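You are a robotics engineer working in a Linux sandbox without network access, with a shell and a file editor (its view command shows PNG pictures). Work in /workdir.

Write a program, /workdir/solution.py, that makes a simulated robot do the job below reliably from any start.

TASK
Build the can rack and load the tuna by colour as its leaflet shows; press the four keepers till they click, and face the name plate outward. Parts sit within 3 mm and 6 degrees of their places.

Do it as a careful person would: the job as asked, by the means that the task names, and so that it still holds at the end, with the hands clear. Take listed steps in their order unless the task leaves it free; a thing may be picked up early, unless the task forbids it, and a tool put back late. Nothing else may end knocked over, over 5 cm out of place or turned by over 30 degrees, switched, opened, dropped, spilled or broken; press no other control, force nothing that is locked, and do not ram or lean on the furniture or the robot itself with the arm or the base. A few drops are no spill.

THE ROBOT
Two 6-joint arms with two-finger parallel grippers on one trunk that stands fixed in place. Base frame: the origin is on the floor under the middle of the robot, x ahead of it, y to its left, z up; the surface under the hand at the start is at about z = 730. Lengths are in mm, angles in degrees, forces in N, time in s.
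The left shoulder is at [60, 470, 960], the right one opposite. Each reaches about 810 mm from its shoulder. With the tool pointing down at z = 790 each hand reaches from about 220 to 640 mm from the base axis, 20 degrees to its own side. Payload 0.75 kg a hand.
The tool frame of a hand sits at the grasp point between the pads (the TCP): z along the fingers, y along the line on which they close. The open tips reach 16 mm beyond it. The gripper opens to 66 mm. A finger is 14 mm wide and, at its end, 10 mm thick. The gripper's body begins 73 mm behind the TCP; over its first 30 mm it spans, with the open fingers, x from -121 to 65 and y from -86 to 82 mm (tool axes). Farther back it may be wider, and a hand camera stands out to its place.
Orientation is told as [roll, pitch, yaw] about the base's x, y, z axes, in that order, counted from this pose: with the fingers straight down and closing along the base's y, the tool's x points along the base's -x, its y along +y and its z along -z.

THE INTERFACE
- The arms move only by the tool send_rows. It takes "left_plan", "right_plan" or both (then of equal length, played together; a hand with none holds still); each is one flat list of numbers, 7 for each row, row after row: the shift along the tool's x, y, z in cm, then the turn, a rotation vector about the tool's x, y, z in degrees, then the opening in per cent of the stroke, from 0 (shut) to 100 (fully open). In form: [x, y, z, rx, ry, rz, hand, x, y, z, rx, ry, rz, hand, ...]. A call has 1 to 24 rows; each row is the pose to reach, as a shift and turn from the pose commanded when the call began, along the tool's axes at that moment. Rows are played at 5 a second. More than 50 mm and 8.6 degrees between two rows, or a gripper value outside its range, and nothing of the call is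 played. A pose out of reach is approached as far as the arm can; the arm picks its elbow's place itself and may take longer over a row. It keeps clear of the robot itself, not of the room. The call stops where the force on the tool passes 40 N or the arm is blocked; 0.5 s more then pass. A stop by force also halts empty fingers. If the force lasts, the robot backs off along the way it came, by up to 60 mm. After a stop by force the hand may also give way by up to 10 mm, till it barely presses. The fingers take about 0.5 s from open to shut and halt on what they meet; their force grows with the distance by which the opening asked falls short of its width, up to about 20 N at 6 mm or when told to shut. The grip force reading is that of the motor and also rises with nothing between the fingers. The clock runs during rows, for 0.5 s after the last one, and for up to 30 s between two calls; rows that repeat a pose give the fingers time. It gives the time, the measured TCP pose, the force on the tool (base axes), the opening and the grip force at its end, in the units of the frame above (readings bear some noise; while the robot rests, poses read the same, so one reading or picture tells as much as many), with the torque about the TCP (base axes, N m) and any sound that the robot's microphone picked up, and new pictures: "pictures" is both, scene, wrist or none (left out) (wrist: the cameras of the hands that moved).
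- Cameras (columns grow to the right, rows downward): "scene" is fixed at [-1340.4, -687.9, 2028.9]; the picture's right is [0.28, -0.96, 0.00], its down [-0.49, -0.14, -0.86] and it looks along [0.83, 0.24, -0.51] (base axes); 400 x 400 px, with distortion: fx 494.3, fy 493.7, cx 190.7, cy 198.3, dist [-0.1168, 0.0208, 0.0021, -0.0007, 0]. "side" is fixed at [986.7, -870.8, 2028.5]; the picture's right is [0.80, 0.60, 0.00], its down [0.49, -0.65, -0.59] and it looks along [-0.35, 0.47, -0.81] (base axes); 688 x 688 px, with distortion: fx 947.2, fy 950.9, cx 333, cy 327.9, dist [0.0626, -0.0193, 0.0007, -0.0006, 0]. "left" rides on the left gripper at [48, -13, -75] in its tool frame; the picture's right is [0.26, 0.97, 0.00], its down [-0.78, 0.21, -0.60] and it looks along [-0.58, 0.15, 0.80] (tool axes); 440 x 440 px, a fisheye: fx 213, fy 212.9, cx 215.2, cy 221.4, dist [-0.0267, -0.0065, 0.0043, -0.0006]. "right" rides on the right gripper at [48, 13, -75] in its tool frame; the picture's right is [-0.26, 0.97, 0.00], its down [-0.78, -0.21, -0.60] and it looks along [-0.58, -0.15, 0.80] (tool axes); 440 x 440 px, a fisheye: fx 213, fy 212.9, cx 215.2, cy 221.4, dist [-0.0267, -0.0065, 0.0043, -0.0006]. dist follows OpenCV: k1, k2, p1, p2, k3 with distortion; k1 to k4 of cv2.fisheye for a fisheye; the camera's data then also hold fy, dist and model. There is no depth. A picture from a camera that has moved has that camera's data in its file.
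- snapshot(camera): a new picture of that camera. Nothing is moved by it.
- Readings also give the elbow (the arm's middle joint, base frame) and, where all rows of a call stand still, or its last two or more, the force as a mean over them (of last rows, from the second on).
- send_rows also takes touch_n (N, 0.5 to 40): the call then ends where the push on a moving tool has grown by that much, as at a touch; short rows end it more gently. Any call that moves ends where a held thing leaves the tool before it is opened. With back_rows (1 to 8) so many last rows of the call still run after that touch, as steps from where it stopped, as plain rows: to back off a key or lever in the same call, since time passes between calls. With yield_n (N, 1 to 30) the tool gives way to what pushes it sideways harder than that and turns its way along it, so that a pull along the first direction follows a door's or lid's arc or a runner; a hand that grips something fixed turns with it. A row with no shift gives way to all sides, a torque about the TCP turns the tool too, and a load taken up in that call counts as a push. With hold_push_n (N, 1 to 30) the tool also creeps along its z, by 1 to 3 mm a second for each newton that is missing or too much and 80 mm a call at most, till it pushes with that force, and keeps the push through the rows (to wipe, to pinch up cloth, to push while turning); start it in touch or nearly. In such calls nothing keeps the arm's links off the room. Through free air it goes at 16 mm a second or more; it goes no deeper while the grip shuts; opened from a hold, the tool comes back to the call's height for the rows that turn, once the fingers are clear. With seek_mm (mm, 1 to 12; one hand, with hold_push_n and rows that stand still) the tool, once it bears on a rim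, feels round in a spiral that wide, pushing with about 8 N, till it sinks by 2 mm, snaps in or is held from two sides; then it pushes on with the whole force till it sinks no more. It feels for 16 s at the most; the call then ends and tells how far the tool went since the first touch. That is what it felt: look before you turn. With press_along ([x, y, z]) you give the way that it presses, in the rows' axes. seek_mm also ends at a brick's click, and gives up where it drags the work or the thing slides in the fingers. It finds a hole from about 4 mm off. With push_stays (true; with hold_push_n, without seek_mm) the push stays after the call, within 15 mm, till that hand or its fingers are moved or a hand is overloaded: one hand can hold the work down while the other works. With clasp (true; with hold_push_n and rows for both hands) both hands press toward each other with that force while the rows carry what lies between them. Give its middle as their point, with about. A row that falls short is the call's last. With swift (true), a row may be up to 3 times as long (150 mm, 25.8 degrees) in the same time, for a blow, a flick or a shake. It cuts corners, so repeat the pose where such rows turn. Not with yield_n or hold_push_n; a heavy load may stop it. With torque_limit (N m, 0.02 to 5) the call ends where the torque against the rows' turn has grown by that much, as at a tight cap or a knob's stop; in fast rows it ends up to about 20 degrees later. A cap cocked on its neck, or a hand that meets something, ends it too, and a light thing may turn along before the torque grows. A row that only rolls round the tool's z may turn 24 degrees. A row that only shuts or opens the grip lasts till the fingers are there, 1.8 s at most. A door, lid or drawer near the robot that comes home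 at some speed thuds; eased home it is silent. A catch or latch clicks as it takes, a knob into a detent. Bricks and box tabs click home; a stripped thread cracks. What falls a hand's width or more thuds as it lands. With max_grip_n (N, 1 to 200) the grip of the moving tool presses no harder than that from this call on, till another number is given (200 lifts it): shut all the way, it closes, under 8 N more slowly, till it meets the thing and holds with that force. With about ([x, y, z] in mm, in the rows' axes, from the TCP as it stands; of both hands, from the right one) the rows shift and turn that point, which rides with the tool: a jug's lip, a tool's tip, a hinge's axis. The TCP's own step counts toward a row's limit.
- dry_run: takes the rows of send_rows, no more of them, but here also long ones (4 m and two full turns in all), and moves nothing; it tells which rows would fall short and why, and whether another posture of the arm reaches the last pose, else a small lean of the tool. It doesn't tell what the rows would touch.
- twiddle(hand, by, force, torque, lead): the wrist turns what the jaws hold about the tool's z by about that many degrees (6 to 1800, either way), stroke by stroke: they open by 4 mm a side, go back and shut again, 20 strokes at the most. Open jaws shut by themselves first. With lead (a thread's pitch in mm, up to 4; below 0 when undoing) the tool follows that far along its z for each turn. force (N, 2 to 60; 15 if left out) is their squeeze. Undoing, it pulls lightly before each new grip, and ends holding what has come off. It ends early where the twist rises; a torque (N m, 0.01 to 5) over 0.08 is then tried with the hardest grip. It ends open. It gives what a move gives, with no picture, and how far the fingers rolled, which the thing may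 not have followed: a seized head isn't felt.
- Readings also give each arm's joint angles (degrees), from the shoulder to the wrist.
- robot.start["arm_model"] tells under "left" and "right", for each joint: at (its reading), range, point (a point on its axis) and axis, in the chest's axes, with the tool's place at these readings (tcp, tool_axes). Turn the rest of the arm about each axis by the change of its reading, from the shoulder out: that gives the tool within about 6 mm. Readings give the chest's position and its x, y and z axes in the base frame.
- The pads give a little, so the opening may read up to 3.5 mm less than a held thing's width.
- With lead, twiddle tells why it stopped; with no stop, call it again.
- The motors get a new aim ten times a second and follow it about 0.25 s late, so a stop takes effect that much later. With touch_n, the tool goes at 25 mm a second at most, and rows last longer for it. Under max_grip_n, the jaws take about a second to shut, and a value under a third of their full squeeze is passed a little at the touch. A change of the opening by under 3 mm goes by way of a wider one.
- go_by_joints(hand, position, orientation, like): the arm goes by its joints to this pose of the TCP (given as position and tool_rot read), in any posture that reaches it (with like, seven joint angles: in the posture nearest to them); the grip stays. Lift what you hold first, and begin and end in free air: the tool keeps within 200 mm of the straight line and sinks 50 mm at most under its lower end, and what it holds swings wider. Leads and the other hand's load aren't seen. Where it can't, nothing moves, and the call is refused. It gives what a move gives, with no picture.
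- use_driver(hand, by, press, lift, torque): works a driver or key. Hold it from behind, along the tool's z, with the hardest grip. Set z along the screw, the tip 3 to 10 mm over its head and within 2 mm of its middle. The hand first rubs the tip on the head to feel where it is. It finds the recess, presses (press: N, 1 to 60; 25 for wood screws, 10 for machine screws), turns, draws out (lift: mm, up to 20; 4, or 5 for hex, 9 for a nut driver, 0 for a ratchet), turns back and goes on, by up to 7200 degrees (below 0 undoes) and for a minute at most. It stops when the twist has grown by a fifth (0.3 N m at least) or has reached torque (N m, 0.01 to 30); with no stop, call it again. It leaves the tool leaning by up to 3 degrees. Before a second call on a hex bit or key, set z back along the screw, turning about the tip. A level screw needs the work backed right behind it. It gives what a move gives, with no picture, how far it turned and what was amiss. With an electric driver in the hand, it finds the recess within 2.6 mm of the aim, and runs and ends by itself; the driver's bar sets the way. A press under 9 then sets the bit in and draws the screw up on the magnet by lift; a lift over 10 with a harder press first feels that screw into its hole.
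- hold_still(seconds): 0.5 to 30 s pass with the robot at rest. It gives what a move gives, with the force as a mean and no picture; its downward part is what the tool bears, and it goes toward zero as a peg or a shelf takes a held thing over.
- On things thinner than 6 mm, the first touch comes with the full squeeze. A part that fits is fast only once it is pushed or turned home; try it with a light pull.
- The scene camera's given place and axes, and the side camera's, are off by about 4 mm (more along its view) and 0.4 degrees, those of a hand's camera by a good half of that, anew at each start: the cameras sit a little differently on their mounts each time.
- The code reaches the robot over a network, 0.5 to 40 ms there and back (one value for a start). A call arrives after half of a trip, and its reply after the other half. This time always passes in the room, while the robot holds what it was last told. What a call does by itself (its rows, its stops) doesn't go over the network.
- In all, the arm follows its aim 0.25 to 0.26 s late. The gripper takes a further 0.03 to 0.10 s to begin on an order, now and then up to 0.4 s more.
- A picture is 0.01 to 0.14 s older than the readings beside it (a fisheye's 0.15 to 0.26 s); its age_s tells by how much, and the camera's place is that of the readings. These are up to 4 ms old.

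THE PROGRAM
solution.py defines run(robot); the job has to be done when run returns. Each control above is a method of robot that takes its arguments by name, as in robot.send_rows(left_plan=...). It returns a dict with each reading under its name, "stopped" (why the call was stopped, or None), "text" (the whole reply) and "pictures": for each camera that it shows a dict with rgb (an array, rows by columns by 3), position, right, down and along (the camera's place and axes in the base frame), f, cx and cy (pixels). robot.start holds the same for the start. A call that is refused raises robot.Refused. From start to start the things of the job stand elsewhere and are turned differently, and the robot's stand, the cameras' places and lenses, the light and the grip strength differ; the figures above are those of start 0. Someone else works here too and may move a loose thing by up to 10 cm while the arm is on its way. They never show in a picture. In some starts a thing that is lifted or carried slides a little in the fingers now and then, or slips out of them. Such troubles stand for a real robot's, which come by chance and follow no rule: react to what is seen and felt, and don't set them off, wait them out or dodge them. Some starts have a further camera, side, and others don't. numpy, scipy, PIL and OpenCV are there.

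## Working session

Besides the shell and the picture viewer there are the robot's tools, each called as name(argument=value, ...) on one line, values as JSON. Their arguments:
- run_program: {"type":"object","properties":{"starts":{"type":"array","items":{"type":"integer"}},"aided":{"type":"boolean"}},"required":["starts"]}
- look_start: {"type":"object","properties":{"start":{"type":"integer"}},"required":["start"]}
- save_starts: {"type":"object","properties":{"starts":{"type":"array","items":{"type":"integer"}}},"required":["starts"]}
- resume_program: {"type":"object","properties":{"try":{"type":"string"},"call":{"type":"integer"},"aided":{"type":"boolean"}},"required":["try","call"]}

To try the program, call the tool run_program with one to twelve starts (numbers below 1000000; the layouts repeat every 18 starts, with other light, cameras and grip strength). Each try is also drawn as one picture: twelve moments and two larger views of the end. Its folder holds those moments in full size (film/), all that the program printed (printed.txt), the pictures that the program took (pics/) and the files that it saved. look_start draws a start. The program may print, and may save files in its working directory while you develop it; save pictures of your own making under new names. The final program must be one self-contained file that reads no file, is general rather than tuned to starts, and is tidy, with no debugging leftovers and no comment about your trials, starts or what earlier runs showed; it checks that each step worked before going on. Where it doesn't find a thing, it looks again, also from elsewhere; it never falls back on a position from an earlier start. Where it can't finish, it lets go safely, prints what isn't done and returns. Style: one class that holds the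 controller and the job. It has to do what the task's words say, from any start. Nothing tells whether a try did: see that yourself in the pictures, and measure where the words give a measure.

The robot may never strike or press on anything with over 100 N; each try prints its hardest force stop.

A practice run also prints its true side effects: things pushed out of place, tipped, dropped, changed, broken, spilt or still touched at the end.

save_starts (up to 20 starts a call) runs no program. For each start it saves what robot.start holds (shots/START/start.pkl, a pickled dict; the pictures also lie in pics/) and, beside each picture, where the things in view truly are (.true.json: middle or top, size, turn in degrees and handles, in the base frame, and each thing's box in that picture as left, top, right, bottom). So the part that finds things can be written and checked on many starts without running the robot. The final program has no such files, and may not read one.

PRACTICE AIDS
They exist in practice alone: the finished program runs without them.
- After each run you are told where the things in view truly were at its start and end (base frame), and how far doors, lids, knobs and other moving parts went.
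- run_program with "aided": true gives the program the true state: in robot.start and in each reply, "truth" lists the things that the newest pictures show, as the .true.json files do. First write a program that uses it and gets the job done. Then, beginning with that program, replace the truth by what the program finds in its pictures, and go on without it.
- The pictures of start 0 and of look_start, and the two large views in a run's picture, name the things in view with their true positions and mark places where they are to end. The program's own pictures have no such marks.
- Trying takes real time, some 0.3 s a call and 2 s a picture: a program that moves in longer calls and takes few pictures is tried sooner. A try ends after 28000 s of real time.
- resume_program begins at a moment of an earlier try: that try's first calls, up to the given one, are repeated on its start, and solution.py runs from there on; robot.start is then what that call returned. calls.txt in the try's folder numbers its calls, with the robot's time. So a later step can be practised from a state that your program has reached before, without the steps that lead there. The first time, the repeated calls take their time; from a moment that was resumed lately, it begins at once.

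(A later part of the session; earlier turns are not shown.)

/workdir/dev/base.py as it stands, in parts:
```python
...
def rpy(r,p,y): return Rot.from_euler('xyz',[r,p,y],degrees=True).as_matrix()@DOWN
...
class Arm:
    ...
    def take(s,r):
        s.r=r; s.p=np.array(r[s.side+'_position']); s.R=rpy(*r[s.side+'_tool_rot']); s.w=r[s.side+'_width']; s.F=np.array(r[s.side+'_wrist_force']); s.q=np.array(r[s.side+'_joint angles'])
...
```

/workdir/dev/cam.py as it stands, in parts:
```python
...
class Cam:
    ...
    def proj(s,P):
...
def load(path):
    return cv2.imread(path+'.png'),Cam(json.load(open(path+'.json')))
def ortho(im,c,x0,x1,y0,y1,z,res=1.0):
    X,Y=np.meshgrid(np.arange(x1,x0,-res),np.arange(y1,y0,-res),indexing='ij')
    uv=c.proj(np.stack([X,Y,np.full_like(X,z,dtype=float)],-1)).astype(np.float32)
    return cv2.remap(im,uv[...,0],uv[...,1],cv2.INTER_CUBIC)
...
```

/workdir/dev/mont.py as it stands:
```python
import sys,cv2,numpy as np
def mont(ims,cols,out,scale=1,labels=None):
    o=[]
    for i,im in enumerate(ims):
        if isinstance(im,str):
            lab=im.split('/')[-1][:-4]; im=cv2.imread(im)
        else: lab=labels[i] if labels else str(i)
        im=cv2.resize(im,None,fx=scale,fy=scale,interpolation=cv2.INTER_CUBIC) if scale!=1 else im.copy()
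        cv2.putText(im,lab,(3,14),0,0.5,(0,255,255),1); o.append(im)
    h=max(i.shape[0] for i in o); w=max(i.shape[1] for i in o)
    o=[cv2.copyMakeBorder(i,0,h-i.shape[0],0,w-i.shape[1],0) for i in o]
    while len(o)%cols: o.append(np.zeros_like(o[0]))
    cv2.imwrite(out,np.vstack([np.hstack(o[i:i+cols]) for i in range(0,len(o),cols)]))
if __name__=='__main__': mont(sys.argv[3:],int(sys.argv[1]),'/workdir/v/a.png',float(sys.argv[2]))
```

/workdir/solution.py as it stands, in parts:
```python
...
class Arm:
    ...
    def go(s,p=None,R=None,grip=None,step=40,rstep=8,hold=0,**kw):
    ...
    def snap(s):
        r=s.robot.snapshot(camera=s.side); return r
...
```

run_program(starts=[5])

```text
start 5: the program ran to its end; ended at 39 s after 35 calls; force stops 0; side effects: none; picture: runs/003_start5/film.png
truly, at the start (base frame, mm): bamboo plinth middle [536.0, -55.0, 752.0], turned -90.0 degrees; stepped side middle [564.0, 227.0, 789.0], turned 180.0 degrees; stepped side middle [616.0, 227.0, 789.0], turned 180.0 degrees; collared rod middle [358.0, 227.0, 759.0], turned -90.0 degrees; collared rod middle [398.0, 227.0, 759.0], turned -90.0 degrees; collared rod middle [438.0, 227.0, 759.0], turned -90.0 degrees; collared rod middle [478.0, 227.0, 759.0], turned -90.0 degrees; small tuna can middle [374.0, -368.0, 778.0], turned 180.0 degrees; small tuna can middle [484.0, -306.0, 778.0], turned 180.0 degrees; small tuna can middle [374.0, -244.0, 778.0], turned 180.0 degrees; small tuna can middle [374.0, -430.0, 778.0], turned 180.0 degrees; small tuna can middle [484.0, -368.0, 778.0], turned 180.0 degrees; small tuna can middle [374.0, -306.0, 778.0], turned 180.0 degrees; small tuna can middle [484.0, -244.0, 778.0], turned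 180.0 degrees; small tuna can middle [484.0, -430.0, 778.0], turned 180.0 degrees; name plate middle [375.0, -55.0, 764.0], turned -90.0 degrees
truly, at the end (base frame, mm): bamboo plinth middle [536.0, -55.0, 752.0], turned -90.0 degrees; stepped side middle [564.0, 227.0, 789.0], turned 180.0 degrees; stepped side middle [616.0, 227.0, 789.0], turned 180.0 degrees; collared rod middle [358.0, 227.0, 759.0], turned -90.0 degrees; collared rod middle [398.0, 227.0, 759.0], turned -90.0 degrees; collared rod middle [438.0, 227.0, 759.0], turned -90.0 degrees; collared rod middle [478.0, 227.0, 759.0], turned -90.0 degrees; small tuna can middle [374.0, -368.0, 778.0], turned 180.0 degrees; small tuna can middle [484.0, -306.0, 778.0], turned 180.0 degrees; small tuna can middle [374.0, -244.0, 778.0], turned 180.0 degrees; small tuna can middle [374.0, -430.0, 778.0], turned 180.0 degrees; small tuna can middle [484.0, -368.0, 778.0], turned 180.0 degrees; small tuna can middle [374.0, -306.0, 778.0], turned 180.0 degrees; small tuna can middle [484.0, -244.0, 778.0], turned 180.0 degrees; small tuna can middle [484.0, -430.0, 778.0], turned 180.0 degrees; name plate middle [375.0, -55.0, 764.0], turned -90.0 degrees
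   3.7   4.8] [-0.1  0.7  0. ] F [-3.9 -2.3 -0.5] w 66.1 
right t 7.4 cmd [ 825.9 -180.   987.5] [  0. -60.  -0.] err [-94.2   3.4 -11. ] [-0.8  1.7  0.1] F [12.6  8.4 -0.2] w 66.1 
right t 8.9 cmd [ 780.9 -180.   909.6] [  0. -60.  -0.] err [-91.9  -4.3  -8.1] [-0.8  1.2 -0.2] F [ 8.9  4.3 -2.9] w 66.1 
right t 10.3 cmd [ 740.9 -180.   840.3] [  0. -60.  -0.] err [-94.4  -0.2   0.2] [-0.3  0.5  0.2] F [ 3.8  3.3 -1. ] w 66.1 
right t 12.0 cmd [ 826.   -80.  1027.8] [  0. -60.  -0.] err [-119.1  -33.4  -53.5] [-0.2  0.5 -0.1] F [-5.4 -3.5  0.7] w 66.1 
right t 13.4 cmd [825.9 -80.  987.5] [  0. -60.  -0.] err [-119.7  -33.5  -71.8] [-1.1  1.5 -0. ] F [11.6  9.8 -1.1] w 66.1 
right t 15.0 cmd [780.9 -80.  909.6] [  0. -60.  -0.] err [-121.5  -36.1  -70.8] [-1.1  1.1 -0.2] F [ 8.9  6.9 -3.4] w 66.1 
right t 16.3 cmd [740.9 -80.  840.3] [  0. -60.  -0.] err [-115.4  -33.1  -48.7] [ 0.1 -0.3  0.1] F [1.2 0.7 1.6] w 66.1 
right t 18.5 cmd [ 560. -180. 1050.] [  0. -60.  -0.] err [-119.   -34.3  -55.9] [-0.1 -0.1 -0.2] F [ 4.6  3.5 -1.1] w 66.1 
right t 20.7 cmd [ 400. -300. 1000.] [-0.  0. -0.] err [-119.2  -32.   -51.6] [ 0.1 -0.8  0.3] F [ 3.3  2.8 -0.2] w 66.1 
left t 22.9 cmd [ 560.  130. 1050.] [  0. -60.  -0.] err [-0.4  5.1 -1.5] [-0.3  0.8  0.3] F [-4.8  5.4 -1. ] w 66.0 
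left t 24.5 cmd [ 770.   130.  1016.8] [  0. -60.  -0.] err [-64.4   1.7   0.4] [ 0.4  1.3 -0. ] F [-3.9  2.1  0.4] w 66.0 
left t 25.8 cmd [769.9 130.  976.5] [  0. -60.  -0.] err [-65.2   0.4   9.4] [-0.6  0.5 -0.2] F [-8.8  5.6 -0.7] w 66.0 
left t 27.4 cmd [724.9 130.  898.6] [  0. -60.  -0.] err [-64.2   1.6  -6. ] [0.2 1.2 0.3] F [ 8.9 -6.2 -1.9] w 66.0 
left t 28.8 cmd [684.9 130.  829.3] [  0. -60.  -0.] err [-63.4  -0.8  12.3] [-0.9 -0.  -0.1] F [ 3.  -2.3  0.5] w 66.0 
left t 30.2 cmd [ 770.    30.  1016.8] [  0. -60.  -0.] err [-93.9  42.  -62.8] [0.  0.7 0.6] F [-2.8  3.8  1.9] w 66.0 
left t 31.6 cmd [769.9  30.  976.5] [  0. -60.  -0.] err [-93.6  39.9 -52.3] [-0.8  0.1  0.3] F [ 2.2 -1.4  2.1] w 66.0 
left t 33.2 cmd [724.9  30.  898.6] [  0. -60.  -0.] err [-97.6  39.8 -71.9] [0.6 1.2 0.2] F [ 6.5 -6.6 -4.4] w 66.0 
left t 34.6 cmd [684.9  30.  829.3] [  0. -60.  -0.] err [-93.2  33.2 -50.6] [-1.  -0.2 -0.1] F [ 1.9 -1.7  2. ] w 66.0 
left t 36.5 cmd [ 560.  130. 1050.] [  0. -60.  -0.] err [-92.5  36.7 -62.7] [-0.5 -0.   0.1] F [ 4.2 -3.5 -1.8] w 66.0 
left t 38.7 cmd [ 400.  300. 1000.] [-0.  0. -0.] err [-95.2  35.  -58.2] [-0.9 -0.4 -0.2] F [ 3.2 -2.4  0.3] w 66.0
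```

```bash
cd /workdir; cat > dev/rect.py <<'EOF'
import sys;sys.path.insert(0,'dev')
from cam import *; from mont import mont
import glob
fs=sorted(f[:-4] for f in glob.glob(sys.argv[1]+'/pics/*.png') if '000_' not in f)
ims=[]
for f in fs:
    im,c=load(f)
    n=np.array([-.866,0,.5]); u=np.array([.5,0,.866])
    d=(c.p-np.array([700,0,733]))@n
    o=c.p-n*d
    a,b=np.meshgrid(np.arange(-50,110,.4)*d/160*1.2,np.arange(110,-110,-.4)*d/160*1.2,indexing='ij')
    P=o+u*(a[::-1,:,None])+np.array([0,1,0])*b[...,None]
    uv=c.proj(P).astype(np.float32)
    ims.append(cv2.remap(im,uv[...,0],uv[...,1],cv2.INTER_CUBIC))
mont(ims,3,'v/a.png')
EOF
python3 dev/rect.py runs/003_start5
```

```text
(no output)
```

View /workdir/v/a.png

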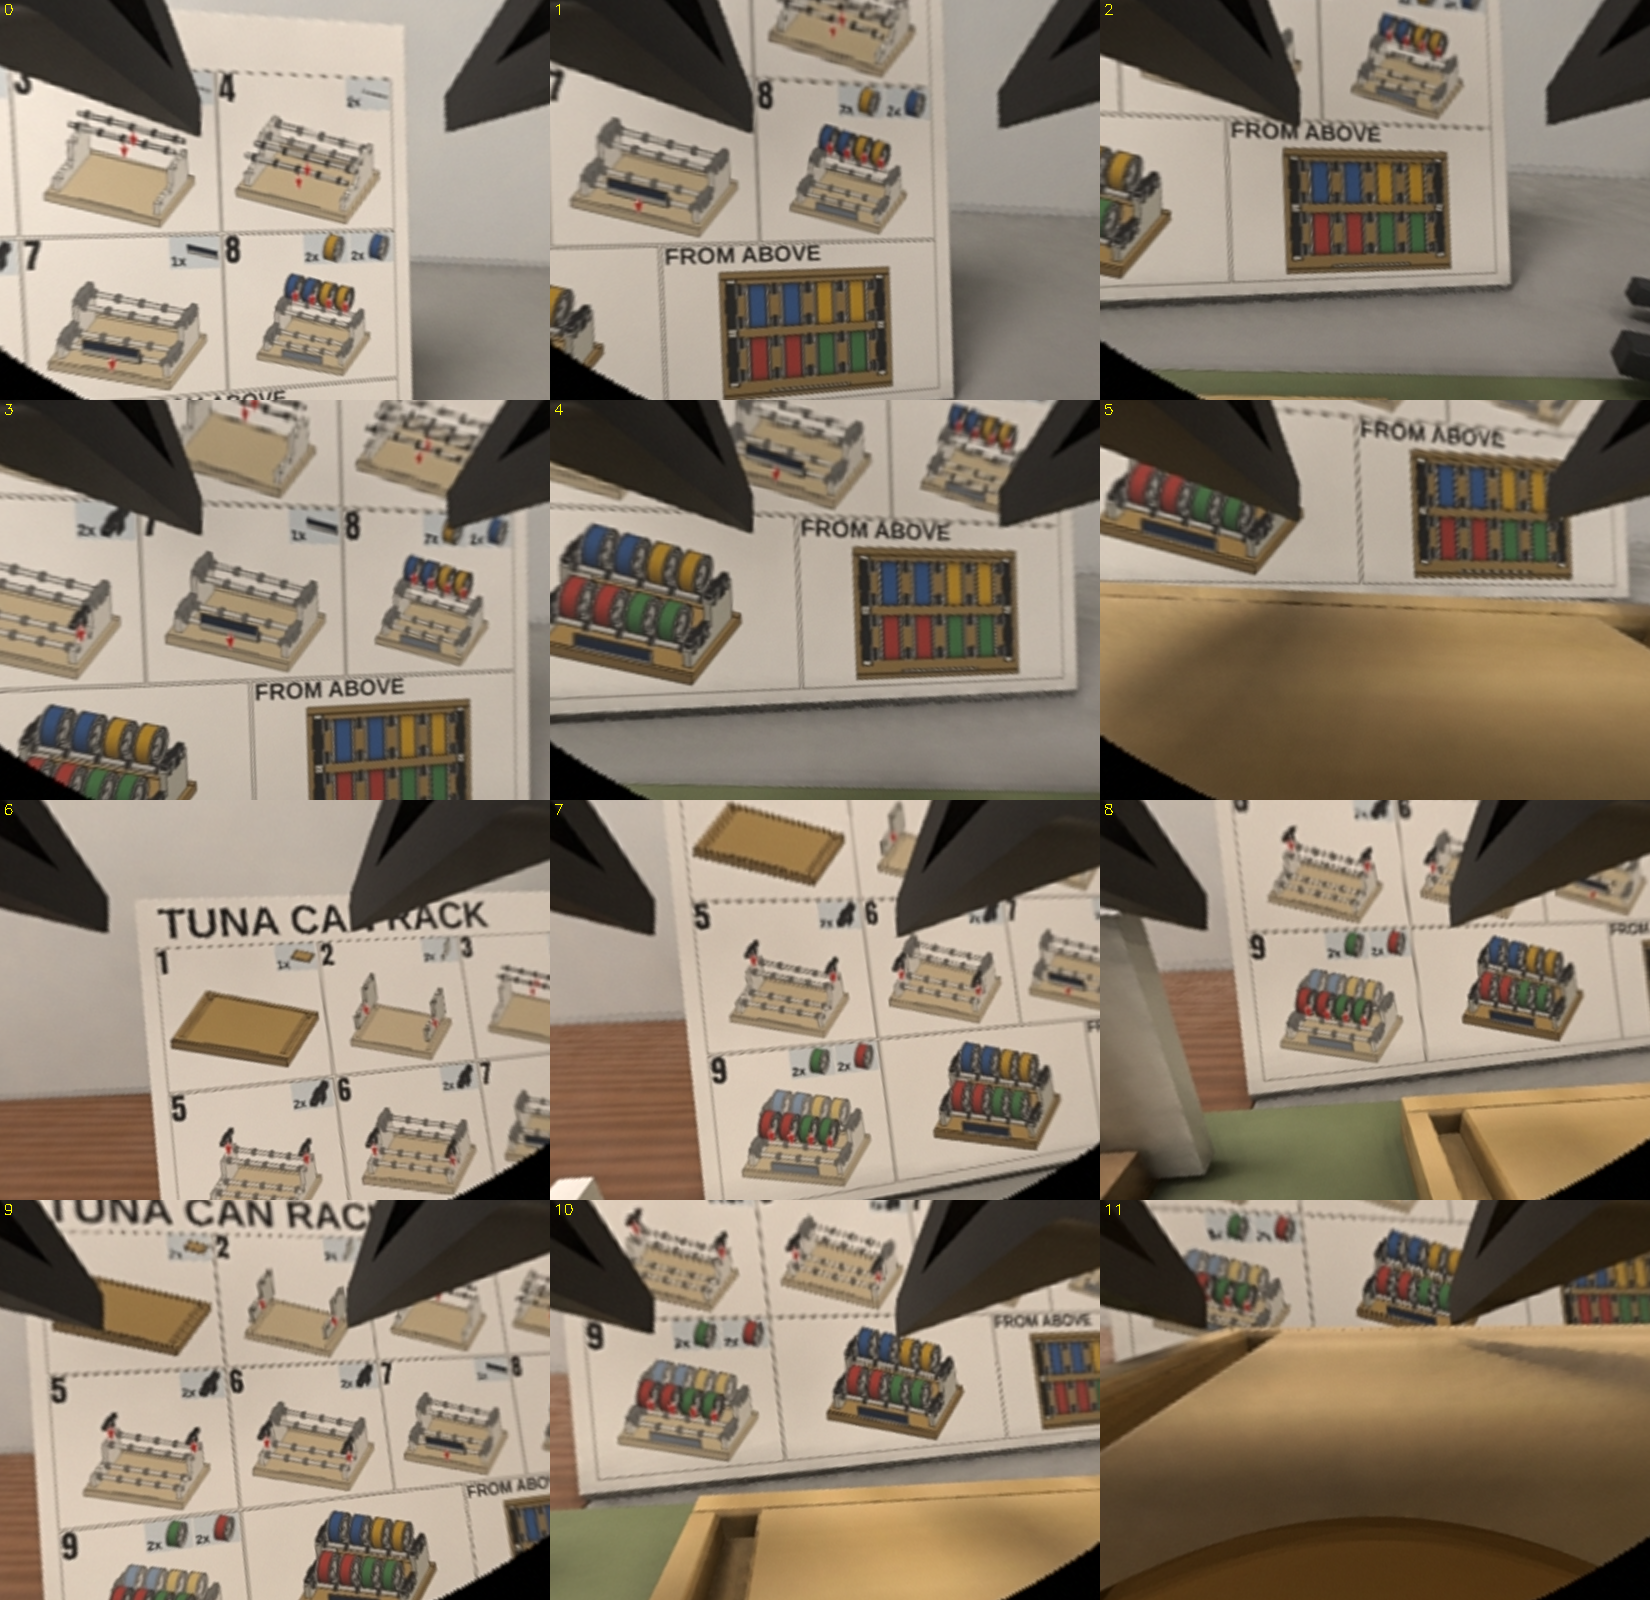

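```bash
cd /workdir; python3 -c "
import sys;sys.path.insert(0,'dev')
from cam import *; from mont import mont
ims=[]
for s,c0 in [(3,(500,6)),(1,(486,-5))]:
  for n in ['side','left','right']:
    im,c=load(f'shots/{s}/pics/000_{n}')
    ims.append(ortho(im,c,c0[0]-230,c0[0]+170,c0[1]-220,c0[1]+220,762,0.9))
mont(ims,3,'v/a.png')
"
```

```text
(no output)
```

View /workdir/v/a.png

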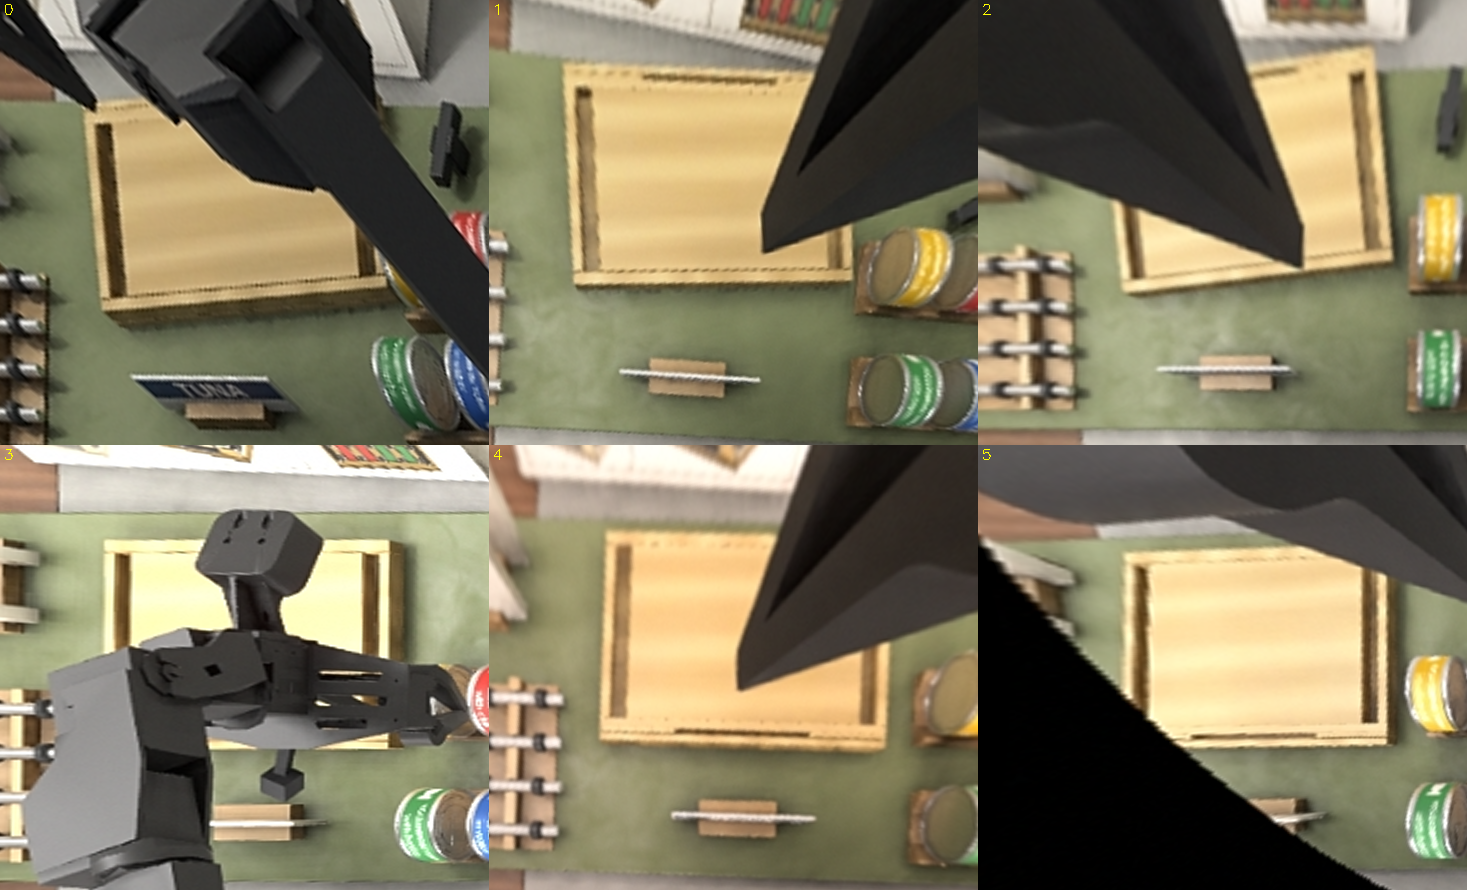

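```bash
cd /workdir
cat > dev/kin.py <<'EOF'
class Kin:
    def __init__(s,start,side):
        m=start['arm_model'][side]; k=[0,1,3,4,5,6]
        s.at=np.array(m['at'])[k]; s.rng=np.array(m['range'])[k]; s.pt=np.array(m['point'])[k]+start['chest position']
        s.ax=np.array(m['axis'])[k]; s.ax/=np.linalg.norm(s.ax,axis=1)[:,None]
        s.p0=np.array(m['tcp'])+start['chest position']; s.R0=Rot.from_matrix(np.array(m['tool_axes']).T).as_matrix()
    def fk(s,q,jac=False):
        R=np.eye(3); t=np.zeros(3); A=[];P=[]
        for i in range(6):
            A.append(R@s.ax[i]); P.append(R@s.pt[i]+t)
            Ri=cv2.Rodrigues(s.ax[i]*np.radians(q[i]-s.at[i]))[0]
            t=t+R@(s.pt[i]-Ri@s.pt[i]); R=R@Ri
        p=R@s.p0+t
        if jac:
            A=np.array(A); return p,R@s.R0,np.vstack([np.cross(A,p-np.array(P)).T,A.T])
        return p,R@s.R0
    def ik(s,p,R,q):
        q=np.array(q,float)
        for _ in range(60):
            pp,RR,J=s.fk(q,True); e=np.r_[p-pp,Rot.from_matrix(R@RR.T).as_rotvec()]
            d=np.degrees(np.linalg.lstsq(J,e,rcond=None)[0]); q+=d*min(1,15/(np.abs(d).max()+1e-9))
            if np.abs(d).max()<1e-4: break
        return q
EOF
cat dev/base.py dev/kin.py > solution.py; cat >> solution.py <<'EOF'
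def run(robot):
    import time
    H=[Arm(robot,'left'),Arm(robot,'right')]; K=[Kin(robot.start,h.side) for h in H]
    log=[]
    for h,k,y in zip(H,K,[150,-250]):
        r=robot.go_by_joints(hand=h.side,position=[520,y,900],orientation=[0,0,0]); h.take(r); h.cp=np.array([520.,y,900]); h.cR=rpy(0,0,0)
        print(r['text'] if y>0 else '')
    q0=[k.ik(h.cp,h.cR,h.q[[0,1,3,4,5,6]]) for h,k in zip(H,K)]
    def cmd(dq,tag,hold=0):
        kw={}
        for h,k,q in zip(H,K,q0):
            p,R=k.fk(q+dq); d=h.cR.T@(p-h.cp); rv=Rot.from_matrix(h.cR.T@R).as_rotvec(degrees=True)
            kw[h.side+'_plan']=[float(x) for x in list(d/10)+list(rv)+[100]]*(1+hold); h.cp,h.cR=p,R
        r=robot.send_rows(**kw); r.pop('pictures',None); log.append((tag,dq.copy(),r))
    for j in range(6):
        a=0.4 if j<3 else 0.8
        for i in list(range(0,9))+list(range(8,-9,-1))+list(range(-8,1)):
            dq=np.zeros(6); dq[j]=a*i; cmd(dq,j)
    for d in [2,4,6,4,2,0]:
        cmd(np.array([0,0,-d*1.,0,0,0]),10)
    for t in [.5,.5,1,2,5,10]:
        r=robot.hold_still(seconds=t); r.pop('pictures',None); log.append((11,np.zeros(6),r))
    st={k:v for k,v in robot.start.items() if k!='pictures'}
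    pickle.dump((st,q0,log),open('fric.pkl','wb'))
EOF
```

```text
(no output)
```

run_program(starts=[5])

```text
start 5: the program ran to its end; ended at 190 s after 224 calls; force stops 0; side effects: none; picture: runs/004_start5/film.png
truly, at the start (base frame, mm): bamboo plinth middle [536.0, -55.0, 752.0], turned -90.0 degrees; stepped side middle [564.0, 227.0, 789.0], turned 180.0 degrees; stepped side middle [616.0, 227.0, 789.0], turned 180.0 degrees; collared rod middle [358.0, 227.0, 759.0], turned -90.0 degrees; collared rod middle [398.0, 227.0, 759.0], turned -90.0 degrees; collared rod middle [438.0, 227.0, 759.0], turned -90.0 degrees; collared rod middle [478.0, 227.0, 759.0], turned -90.0 degrees; small tuna can middle [374.0, -368.0, 778.0], turned 180.0 degrees; small tuna can middle [484.0, -306.0, 778.0], turned 180.0 degrees; small tuna can middle [374.0, -244.0, 778.0], turned 180.0 degrees; small tuna can middle [374.0, -430.0, 778.0], turned 180.0 degrees; small tuna can middle [484.0, -368.0, 778.0], turned 180.0 degrees; small tuna can middle [374.0, -306.0, 778.0], turned 180.0 degrees; small tuna can middle [484.0, -244.0, 778.0], turned 180.0 degrees; small tuna can middle [484.0, -430.0, 778.0], turned 180.0 degrees; name plate middle [375.0, -55.0, 764.0], turned -90.0 degrees
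truly, at the end (base frame, mm): bamboo plinth middle [536.0, -55.0, 752.0], turned -90.0 degrees; stepped side middle [564.0, 227.0, 789.0], turned 180.0 degrees; stepped side middle [616.0, 227.0, 789.0], turned 180.0 degrees; collared rod middle [358.0, 227.0, 759.0], turned -90.0 degrees; collared rod middle [398.0, 227.0, 759.0], turned -90.0 degrees; collared rod middle [438.0, 227.0, 759.0], turned -90.0 degrees; collared rod middle [478.0, 227.0, 759.0], turned -90.0 degrees; small tuna can middle [374.0, -368.0, 778.0], turned 180.0 degrees; small tuna can middle [484.0, -306.0, 778.0], turned 180.0 degrees; small tuna can middle [374.0, -244.0, 778.0], turned 180.0 degrees; small tuna can middle [374.0, -430.0, 778.0], turned 180.0 degrees; small tuna can middle [484.0, -368.0, 778.0], turned 180.0 degrees; small tuna can middle [374.0, -306.0, 778.0], turned 180.0 degrees; small tuna can middle [484.0, -244.0, 778.0], turned 180.0 degrees; small tuna can middle [484.0, -430.0, 778.0], turned 180.0 degrees; name plate middle [375.0, -55.0, 764.0], turned -90.0 degrees
time: 1.3
left_position: [520.2, 155.3, 883.5]
left_tool_rot: [1.1, 1.6, 0.5]
left_wrist_force: [7.8, -5.3, 0.7]
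left_ft_torque: [0.07, 0.03, 0.07]
left_width: 66.0
left_grip_force: 0.1
left_joint angles: [34.4, 49.0, 0.0, 46.5, 0.1, 86.5, 34.8]
left_elbow: [279.5, 317.2, 1112.5]
right_position: [381.1, -319.8, 986.6]
right_tool_rot: [-0.7, 1.1, 0.2]
right_wrist_force: [-1.7, -0.3, -0.3]
right_ft_torque: [0.02, -0.06, 0.02]
right_width: 66.1
right_grip_force: 0.1
right_joint angles: [25.1, 1.6, 0.0, 102.2, -0.1, 77.5, 24.9]
right_elbow: [118.9, -441.4, 1260.4]
chest position: [-0.1, -0.2, 959.9]
chest axes: [[1.0, 0.0, 0.0], [0.0, 1.0, 0.0], [0.0, 0.0, 1.0]]
```

```bash
ls /workdir/runs/*
```

```text
/workdir/runs/002_start5:
calls.txt
film
film.png
pics
printed.txt
solution.py

/workdir/runs/003_start5:
calls.txt
film
film.png
pics
printed.txt
solution.py

/workdir/runs/004_start5:
calls.txt
film
film.png
fric.pkl
pics
printed.txt
solution.py
```

```bash
cd /workdir; cat dev/base.py dev/kin.py > dev/lib.py; python3 -c "
import sys;sys.path.insert(0,'dev')
from lib import *
np.set_printoptions(linewidth=250,suppress=True,precision=2)
st,q0,log=pickle.load(open('runs/004_start5/fric.pkl','rb'))
for i,side in enumerate(['left','right']):
    k=Kin(st,side); print(side,q0[i])
    Q=[];E=[]
    for tag,dq,r in log:
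        qr=np.array(r[side+'_joint angles'])[[0,1,3,4,5,6]]
        q=k.ik(np.array(r[side+'_position']),rpy(*r[side+'_tool_rot']),qr); Q.append(q-q0[i]); E.append(q-qr)
    Q=np.array(Q);E=np.array(E); print('ik-read',E.mean(0),E.std(0))
    T=np.array([l[0] for l in log]); D=np.array([l[1] for l in log])
    for j in range(6):
        m=T==j
        if i==0: print(' cmd',D[m,j])
        print(j,'err',(Q-D)[m,j])
    print((Q-D)[T>=10][:,:5].T)
    if i==0: print(np.array([l[2][side+'_wrist_force'] for l in log])[T==2].T)
"

```

```text
left [34.8  47.36 46.36  0.03 86.3  34.75]
ik-read [-0.03 -0.02 -0.01  0.01  0.01 -0.03] [0.03 0.06 0.09 0.04 0.07 0.04]
 cmd [ 0.   0.4  0.8  1.2  1.6  2.   2.4  2.8  3.2  3.2  2.8  2.4  2.   1.6  1.2  0.8  0.4  0.  -0.4 -0.8 -1.2 -1.6 -2.  -2.4 -2.8 -3.2 -3.2 -2.8 -2.4 -2.  -1.6 -1.2 -0.8 -0.4  0. ]
0 err [-0.26 -0.34 -0.32 -0.25 -0.25 -0.35 -0.26 -0.32 -0.43 -0.26  0.11  0.35  0.26  0.25  0.26  0.22  0.28  0.3   0.37  0.31  0.35  0.37  0.36  0.36  0.39  0.38  0.38 -0.06 -0.21 -0.24 -0.36 -0.31 -0.28 -0.26 -0.13]
 cmd [ 0.   0.4  0.8  1.2  1.6  2.   2.4  2.8  3.2  3.2  2.8  2.4  2.   1.6  1.2  0.8  0.4  0.  -0.4 -0.8 -1.2 -1.6 -2.  -2.4 -2.8 -3.2 -3.2 -2.8 -2.4 -2.  -1.6 -1.2 -0.8 -0.4  0. ]
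1 err [1.41 0.98 0.73 0.48 0.46 0.44 0.26 0.32 0.73 0.92 1.38 1.7  2.06 2.43 2.31 2.39 2.08 2.33 2.32 2.49 2.24 2.11 2.22 2.05 2.13 2.26 2.26 1.59 1.25 0.83 0.4  0.3  0.39 0.22 0.09]
 cmd [ 0.   0.4  0.8  1.2  1.6  2.   2.4  2.8  3.2  3.2  2.8  2.4  2.   1.6  1.2  0.8  0.4  0.  -0.4 -0.8 -1.2 -1.6 -2.  -2.4 -2.8 -3.2 -3.2 -2.8 -2.4 -2.  -1.6 -1.2 -0.8 -0.4  0. ]
2 err [1.13 0.79 0.64 1.05 1.05 0.76 0.66 1.22 0.92 0.99 1.34 1.48 1.61 1.48 1.25 1.29 0.7  0.93 0.82 1.11 1.29 0.28 0.64 1.13 1.18 0.53 0.61 0.26 0.44 0.76 0.25 0.88 0.46 1.1  0.88]
 cmd [ 0.   0.8  1.6  2.4  3.2  4.   4.8  5.6  6.4  6.4  5.6  4.8  4.   3.2  2.4  1.6  0.8  0.  -0.8 -1.6 -2.4 -3.2 -4.  -4.8 -5.6 -6.4 -6.4 -5.6 -4.8 -4.  -3.2 -2.4 -1.6 -0.8  0. ]
3 err [ 0.14 -0.18 -0.34 -0.25 -0.19 -0.14 -0.13 -0.08 -0.3  -0.3   0.28  0.38  0.15  0.18 -0.03  0.16  0.26  0.41  0.41  0.34  0.39 -0.06  0.46  0.31  0.45  0.18  0.18 -0.08  0.07 -0.45 -0.06 -0.29 -0.1  -0.17 -0.28]
 cmd [ 0.   0.8  1.6  2.4  3.2  4.   4.8  5.6  6.4  6.4  5.6  4.8  4.   3.2  2.4  1.6  0.8  0.  -0.8 -1.6 -2.4 -3.2 -4.  -4.8 -5.6 -6.4 -6.4 -5.6 -4.8 -4.  -3.2 -2.4 -1.6 -0.8  0. ]
4 err [ 0.02 -0.19 -0.28 -0.5   0.14 -0.56 -0.19 -0.47 -0.63 -0.51 -0.32 -0.22 -0.09 -0.2  -0.09  0.21 -0.34 -0.07  0.07 -0.12  0.14 -0.43 -0.03 -0.53 -0.07  0.12  0.24 -0.73 -0.52 -0.4  -0.04 -0.39 -0.22  0.34 -0.21]
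 cmd [ 0.   0.8  1.6  2.4  3.2  4.   4.8  5.6  6.4  6.4  5.6  4.8  4.   3.2  2.4  1.6  0.8  0.  -0.8 -1.6 -2.4 -3.2 -4.  -4.8 -5.6 -6.4 -6.4 -5.6 -4.8 -4.  -3.2 -2.4 -1.6 -0.8  0. ]
5 err [ 0.14 -0.44 -0.26 -0.3  -0.27 -0.28 -0.27 -0.27 -0.26 -0.26  0.25  0.25  0.32  0.51  0.63  0.64  0.64  0.56  0.64  0.52  0.45  0.56  0.31  0.42  0.42  0.34  0.34 -0.26 -0.37 -0.35 -0.45 -0.27 -0.38 -0.34 -0.24]
[[ 0.06  0.05  0.08  0.07  0.06  0.04  0.07  0.05  0.04  0.06  0.07  0.03]
 [ 1.11  1.24  1.36  1.27  1.19  0.97  0.96  1.01  0.97  0.93  0.98  0.99]
 [ 1.56  1.88  1.83  0.69  0.87  0.97  1.    0.93  1.02  1.15  1.13  1.12]
 [ 0.17  0.09  0.13  0.06  0.02 -0.   -0.09 -0.03 -0.03 -0.03 -0.05  0.  ]
 [-0.42 -0.41 -0.32 -0.32 -0.57 -0.72 -0.68 -0.58 -0.63 -0.71 -0.61 -0.53]]
[[-1.9 -3.6  2.7  3.  -0.9  0.1  2.7  0.5  2.7  2.5 -8.7 -4.4 -3.2 -9.1 -8.3 -5.5 -9.5 -8.4 -9.8 -7.4 -7.2 -3.6 -0.7 -0.4 -7.7 -8.1  2.5  0.9  0.   5.3 -1.7  6.5 -1.7  2.5  5.2]
 [ 1.3  1.7 -0.9 -1.9  1.1  0.9 -0.7 -1.1 -1.8 -2.9  6.9  3.   1.5  6.   5.9  3.6  7.2  6.4  6.   5.8  5.7  3.4  0.6 -0.3  4.   6.6 -2.5  0.1  0.  -4.4  1.5 -2.9  1.8 -1.3 -3.9]
 [ 1.   0.9  2.1  1.5 -0.2  2.3  1.7  0.9  1.9  1.8 -0.3  0.2 -0.1 -0.9 -1.2 -0.9 -1.8 -1.  -0.5 -0.8 -1.3 -1.   0.1 -0.3 -1.7 -1.3  0.8  0.   0.5  0.7  0.5  2.  -0.1  0.6  1.5]]
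right [25.57 34.57 69.59  0.02 75.88 25.52]
ik-read [ 0.01  0.03 -0.08 -0.01  0.05  0.02] [0.04 0.04 0.06 0.04 0.06 0.06]
0 err [-0.32 -0.32 -0.37 -0.54 -0.28 -0.45 -0.37 -0.53 -0.49 -0.48 -0.12  0.3   0.23  0.32  0.31  0.24  0.24  0.18  0.27  0.31  0.3   0.31  0.51  0.37  0.18  0.51  0.49  0.09 -0.29 -0.4  -0.43 -0.26 -0.38 -0.25 -0.5 ]
1 err [0.96 0.5  0.34 0.39 0.56 0.3  0.34 0.45 0.33 0.53 0.87 1.25 1.68 2.03 2.4  2.3  2.34 2.22 2.3  2.22 2.29 2.12 2.37 2.29 2.13 2.44 2.33 1.91 1.46 1.14 0.9  0.61 0.69 0.65 0.59]
2 err [ 0.04  0.06  0.19 -0.17 -0.17 -0.65 -0.22 -0.2  -0.29 -0.21  0.32  0.73  0.58  0.78  0.72  0.5   0.31  0.3   0.53  0.76  0.83  0.61  0.54  0.84  0.8   0.89  0.81  0.44  0.24 -0.04  0.29  0.01  0.25 -0.   -0.18]
3 err [-0.01 -0.03 -0.18 -0.33 -0.26 -0.31 -0.14 -0.2  -0.48 -0.48  0.12  0.   -0.03 -0.02  0.08  0.09  0.06  0.16  0.21  0.27  0.15  0.25  0.36  0.41  0.52  0.07  0.07 -0.04 -0.1  -0.11 -0.22 -0.26 -0.05 -0.15 -0.26]
4 err [ 0.02 -0.28 -0.04 -0.46 -0.19 -0.24  0.02  0.05 -0.46 -0.34  0.07  0.34  0.18  0.55  0.24  0.47  0.38  0.45  0.34  0.4   0.29  0.   -0.12  0.06  0.11  0.16  0.15 -0.59 -0.22 -0.21 -0.44  0.03 -0.59 -0.2  -0.07]
5 err [ 0.03 -0.67  0.05 -0.18 -0.41 -0.73 -0.17 -0.51 -0.72 -0.73  0.21  0.36  0.21  0.2   0.05  0.3   0.24  0.18  0.2   0.27  0.18  0.24  0.24  0.52  0.36  0.48  0.32 -0.43 -0.39 -0.4  -0.61 -0.27 -0.32 -0.51 -0.37]
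[[-0.02  0.   -0.03 -0.   -0.01  0.    0.01 -0.02  0.   -0.02  0.02  0.01]
 [ 1.27  1.18  1.2   1.26  1.25  1.31  1.25  1.3   1.28  1.31  1.33  1.31]
 [ 0.89  0.74  1.06 -0.27  0.21 -0.11  0.03 -0.03  0.04  0.05  0.08  0.21]
 [-0.09 -0.05  0.07  0.01  0.02 -0.02 -0.02  0.03  0.03  0.07  0.02  0.07]
 [-0.12 -0.11 -0.06  0.02 -0.36 -0.3  -0.39 -0.28 -0.34 -0.28 -0.2  -0.22]]
```

```bash
cd /workdir
python3 -c "
import sys;sys.path.insert(0,'dev')
from cam import *; from mont import mont
ims=[]
for s in [1,8,10,12,9,13]:
    im,c=load(f'shots/{s}/pics/000_side')
    t=[t for t in json.load(open(f'shots/{s}/pics/000_side.true.json'))['things'] if 'plinth' in t['name']][0]['centre']
    ims.append(ortho(im,c,t[0]-230,t[0]+270,t[1]-560,t[1]-60,750,1)); print(s,t)
mont(ims,3,'v/a.png')
"
```

```text
1 [486.0, -5.0, 752.0]
8 [536.0, -105.0, 752.0]
10 [486.0, 45.0, 752.0]
12 [578.0, -58.0, 752.0]
9 [531.0, -100.0, 752.0]
13 [536.0, -105.0, 752.0]
```

View /workdir/v/a.png

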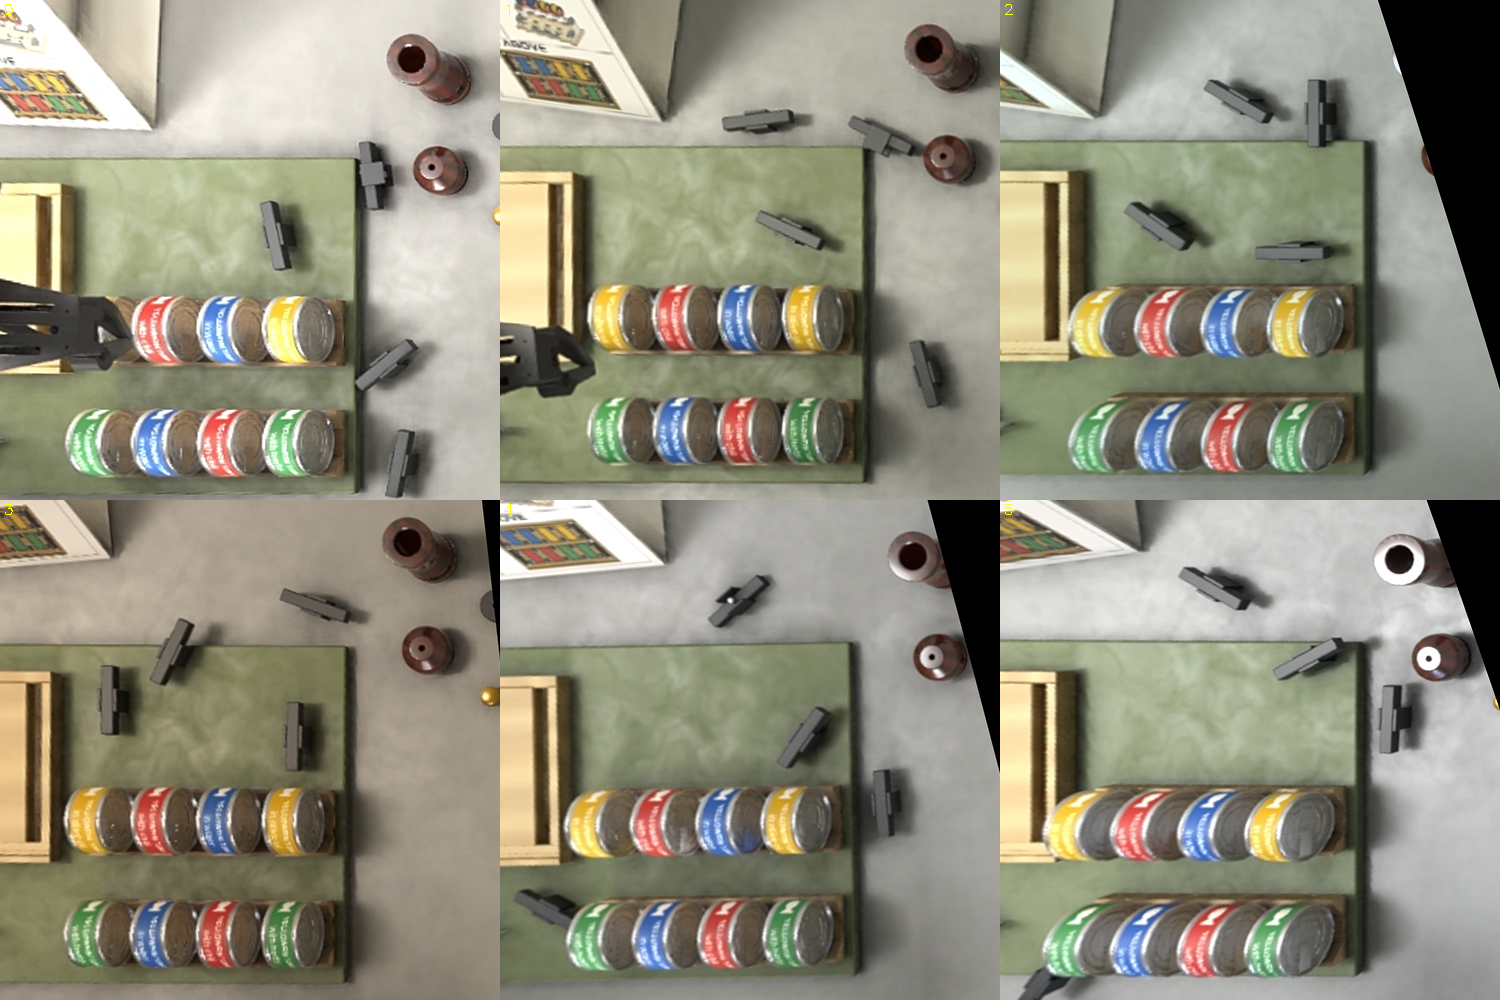

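```bash
cd /workdir; cat > dev/ex.py <<'EOF'
class Arm2(Arm):
    def __init__(s,robot,side):
        Arm.__init__(s,robot,side); s.k=Kin(robot.start,side)
    def reach(s,p,R):
        w=np.array(p)-R[:,2]*200-s.k.pt[1]; return np.linalg.norm(w)
    def to(s,p,R,n=1,**kw):
        p=np.array(p,float)
        if s.reach(p,R)>592: print('too far',p,s.reach(p,R)); return False
        s.go(p+[0,0,8],R,**kw)
        for i in range(n):
            e=p-s.p
            if np.linalg.norm(e)>4: s.go(s.cp+e)
        return True
    def view(s,t,o,at):
        R=rpy(*o); p=np.array(t)-R@at
        if s.to(p,R,hold=1): s.snap()
EOF
cat dev/lib.py dev/ex.py > solution.py; cat >> solution.py <<'EOF'
def run(robot):
    L=Arm2(robot,'left'); A=Arm2(robot,'right')
    nine=robot.start['right_position'][2]>1040
    if nine: ks=[(701,-400,742),(498,-545,742)]
    else: ks=[(581,-437,742),(521,-340,754)]
    L.go([330,300,1000])
    for k in ks:
        A.to([k[0]-50,k[1],900],rpy(0,0,0))
        for o,at in [((0,0,0),(30,0,45)),((0,-30,0),(48,0,25)),((0,-30,60),(48,0,25)),((0,0,0),(20,0,65)),((0,-30,-60),(48,0,25))]:
            A.view(k,o,at)
        A.go(A.cp+[0,0,100])
    A.to([350,-350,950],rpy(0,0,0))
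    if nine: return
    for t,o,at in [((514,277,833),(0,0,0),(30,0,45)),((514,240,815),(0,0,0),(30,0,55)),((514,315,833),(0,0,0),(30,0,45)),((514,277,810),(0,-40,0),(70,0,30)),((514,277,800),(0,-50,0),(70,0,50)),((514,277,810),(0,0,0),(0,0,100)),((514,277,810),(0,-20,-80),(30,0,70)),
                   ((368,277,768),(0,0,0),(30,0,90)),((368,357,768),(0,0,0),(30,0,40)),((368,190,768),(0,0,0),(30,0,40)),((368,357,768),(0,-20,-70),(30,0,50)),
                   ((486,105,762),(0,0,0),(30,0,80)),((420,105,762),(0,0,0),(30,0,35)),((400,45,762),(0,0,0),(30,0,45)),((325,-5,782),(0,0,0),(10,0,50)),((325,-5,782),(0,-15,-60),(10,0,50))]:
        L.go(L.cp+[0,0,30]); L.view(t,o,at)
    L.to([330,300,1000],rpy(0,0,0))
    for t,o,at in [((324,-256,810),(0,0,0),(30,0,50)),((434,-380,810),(0,0,0),(30,0,50)),((434,-380,790),(0,-25,70),(40,0,80)),((486,-110,762),(0,0,0),(30,0,100)),((486,-5,762),(0,0,0),(20,0,150))]:
        A.go(A.cp+[0,0,30]); A.view(t,o,at)
EOF
```

```text
(no output)
```

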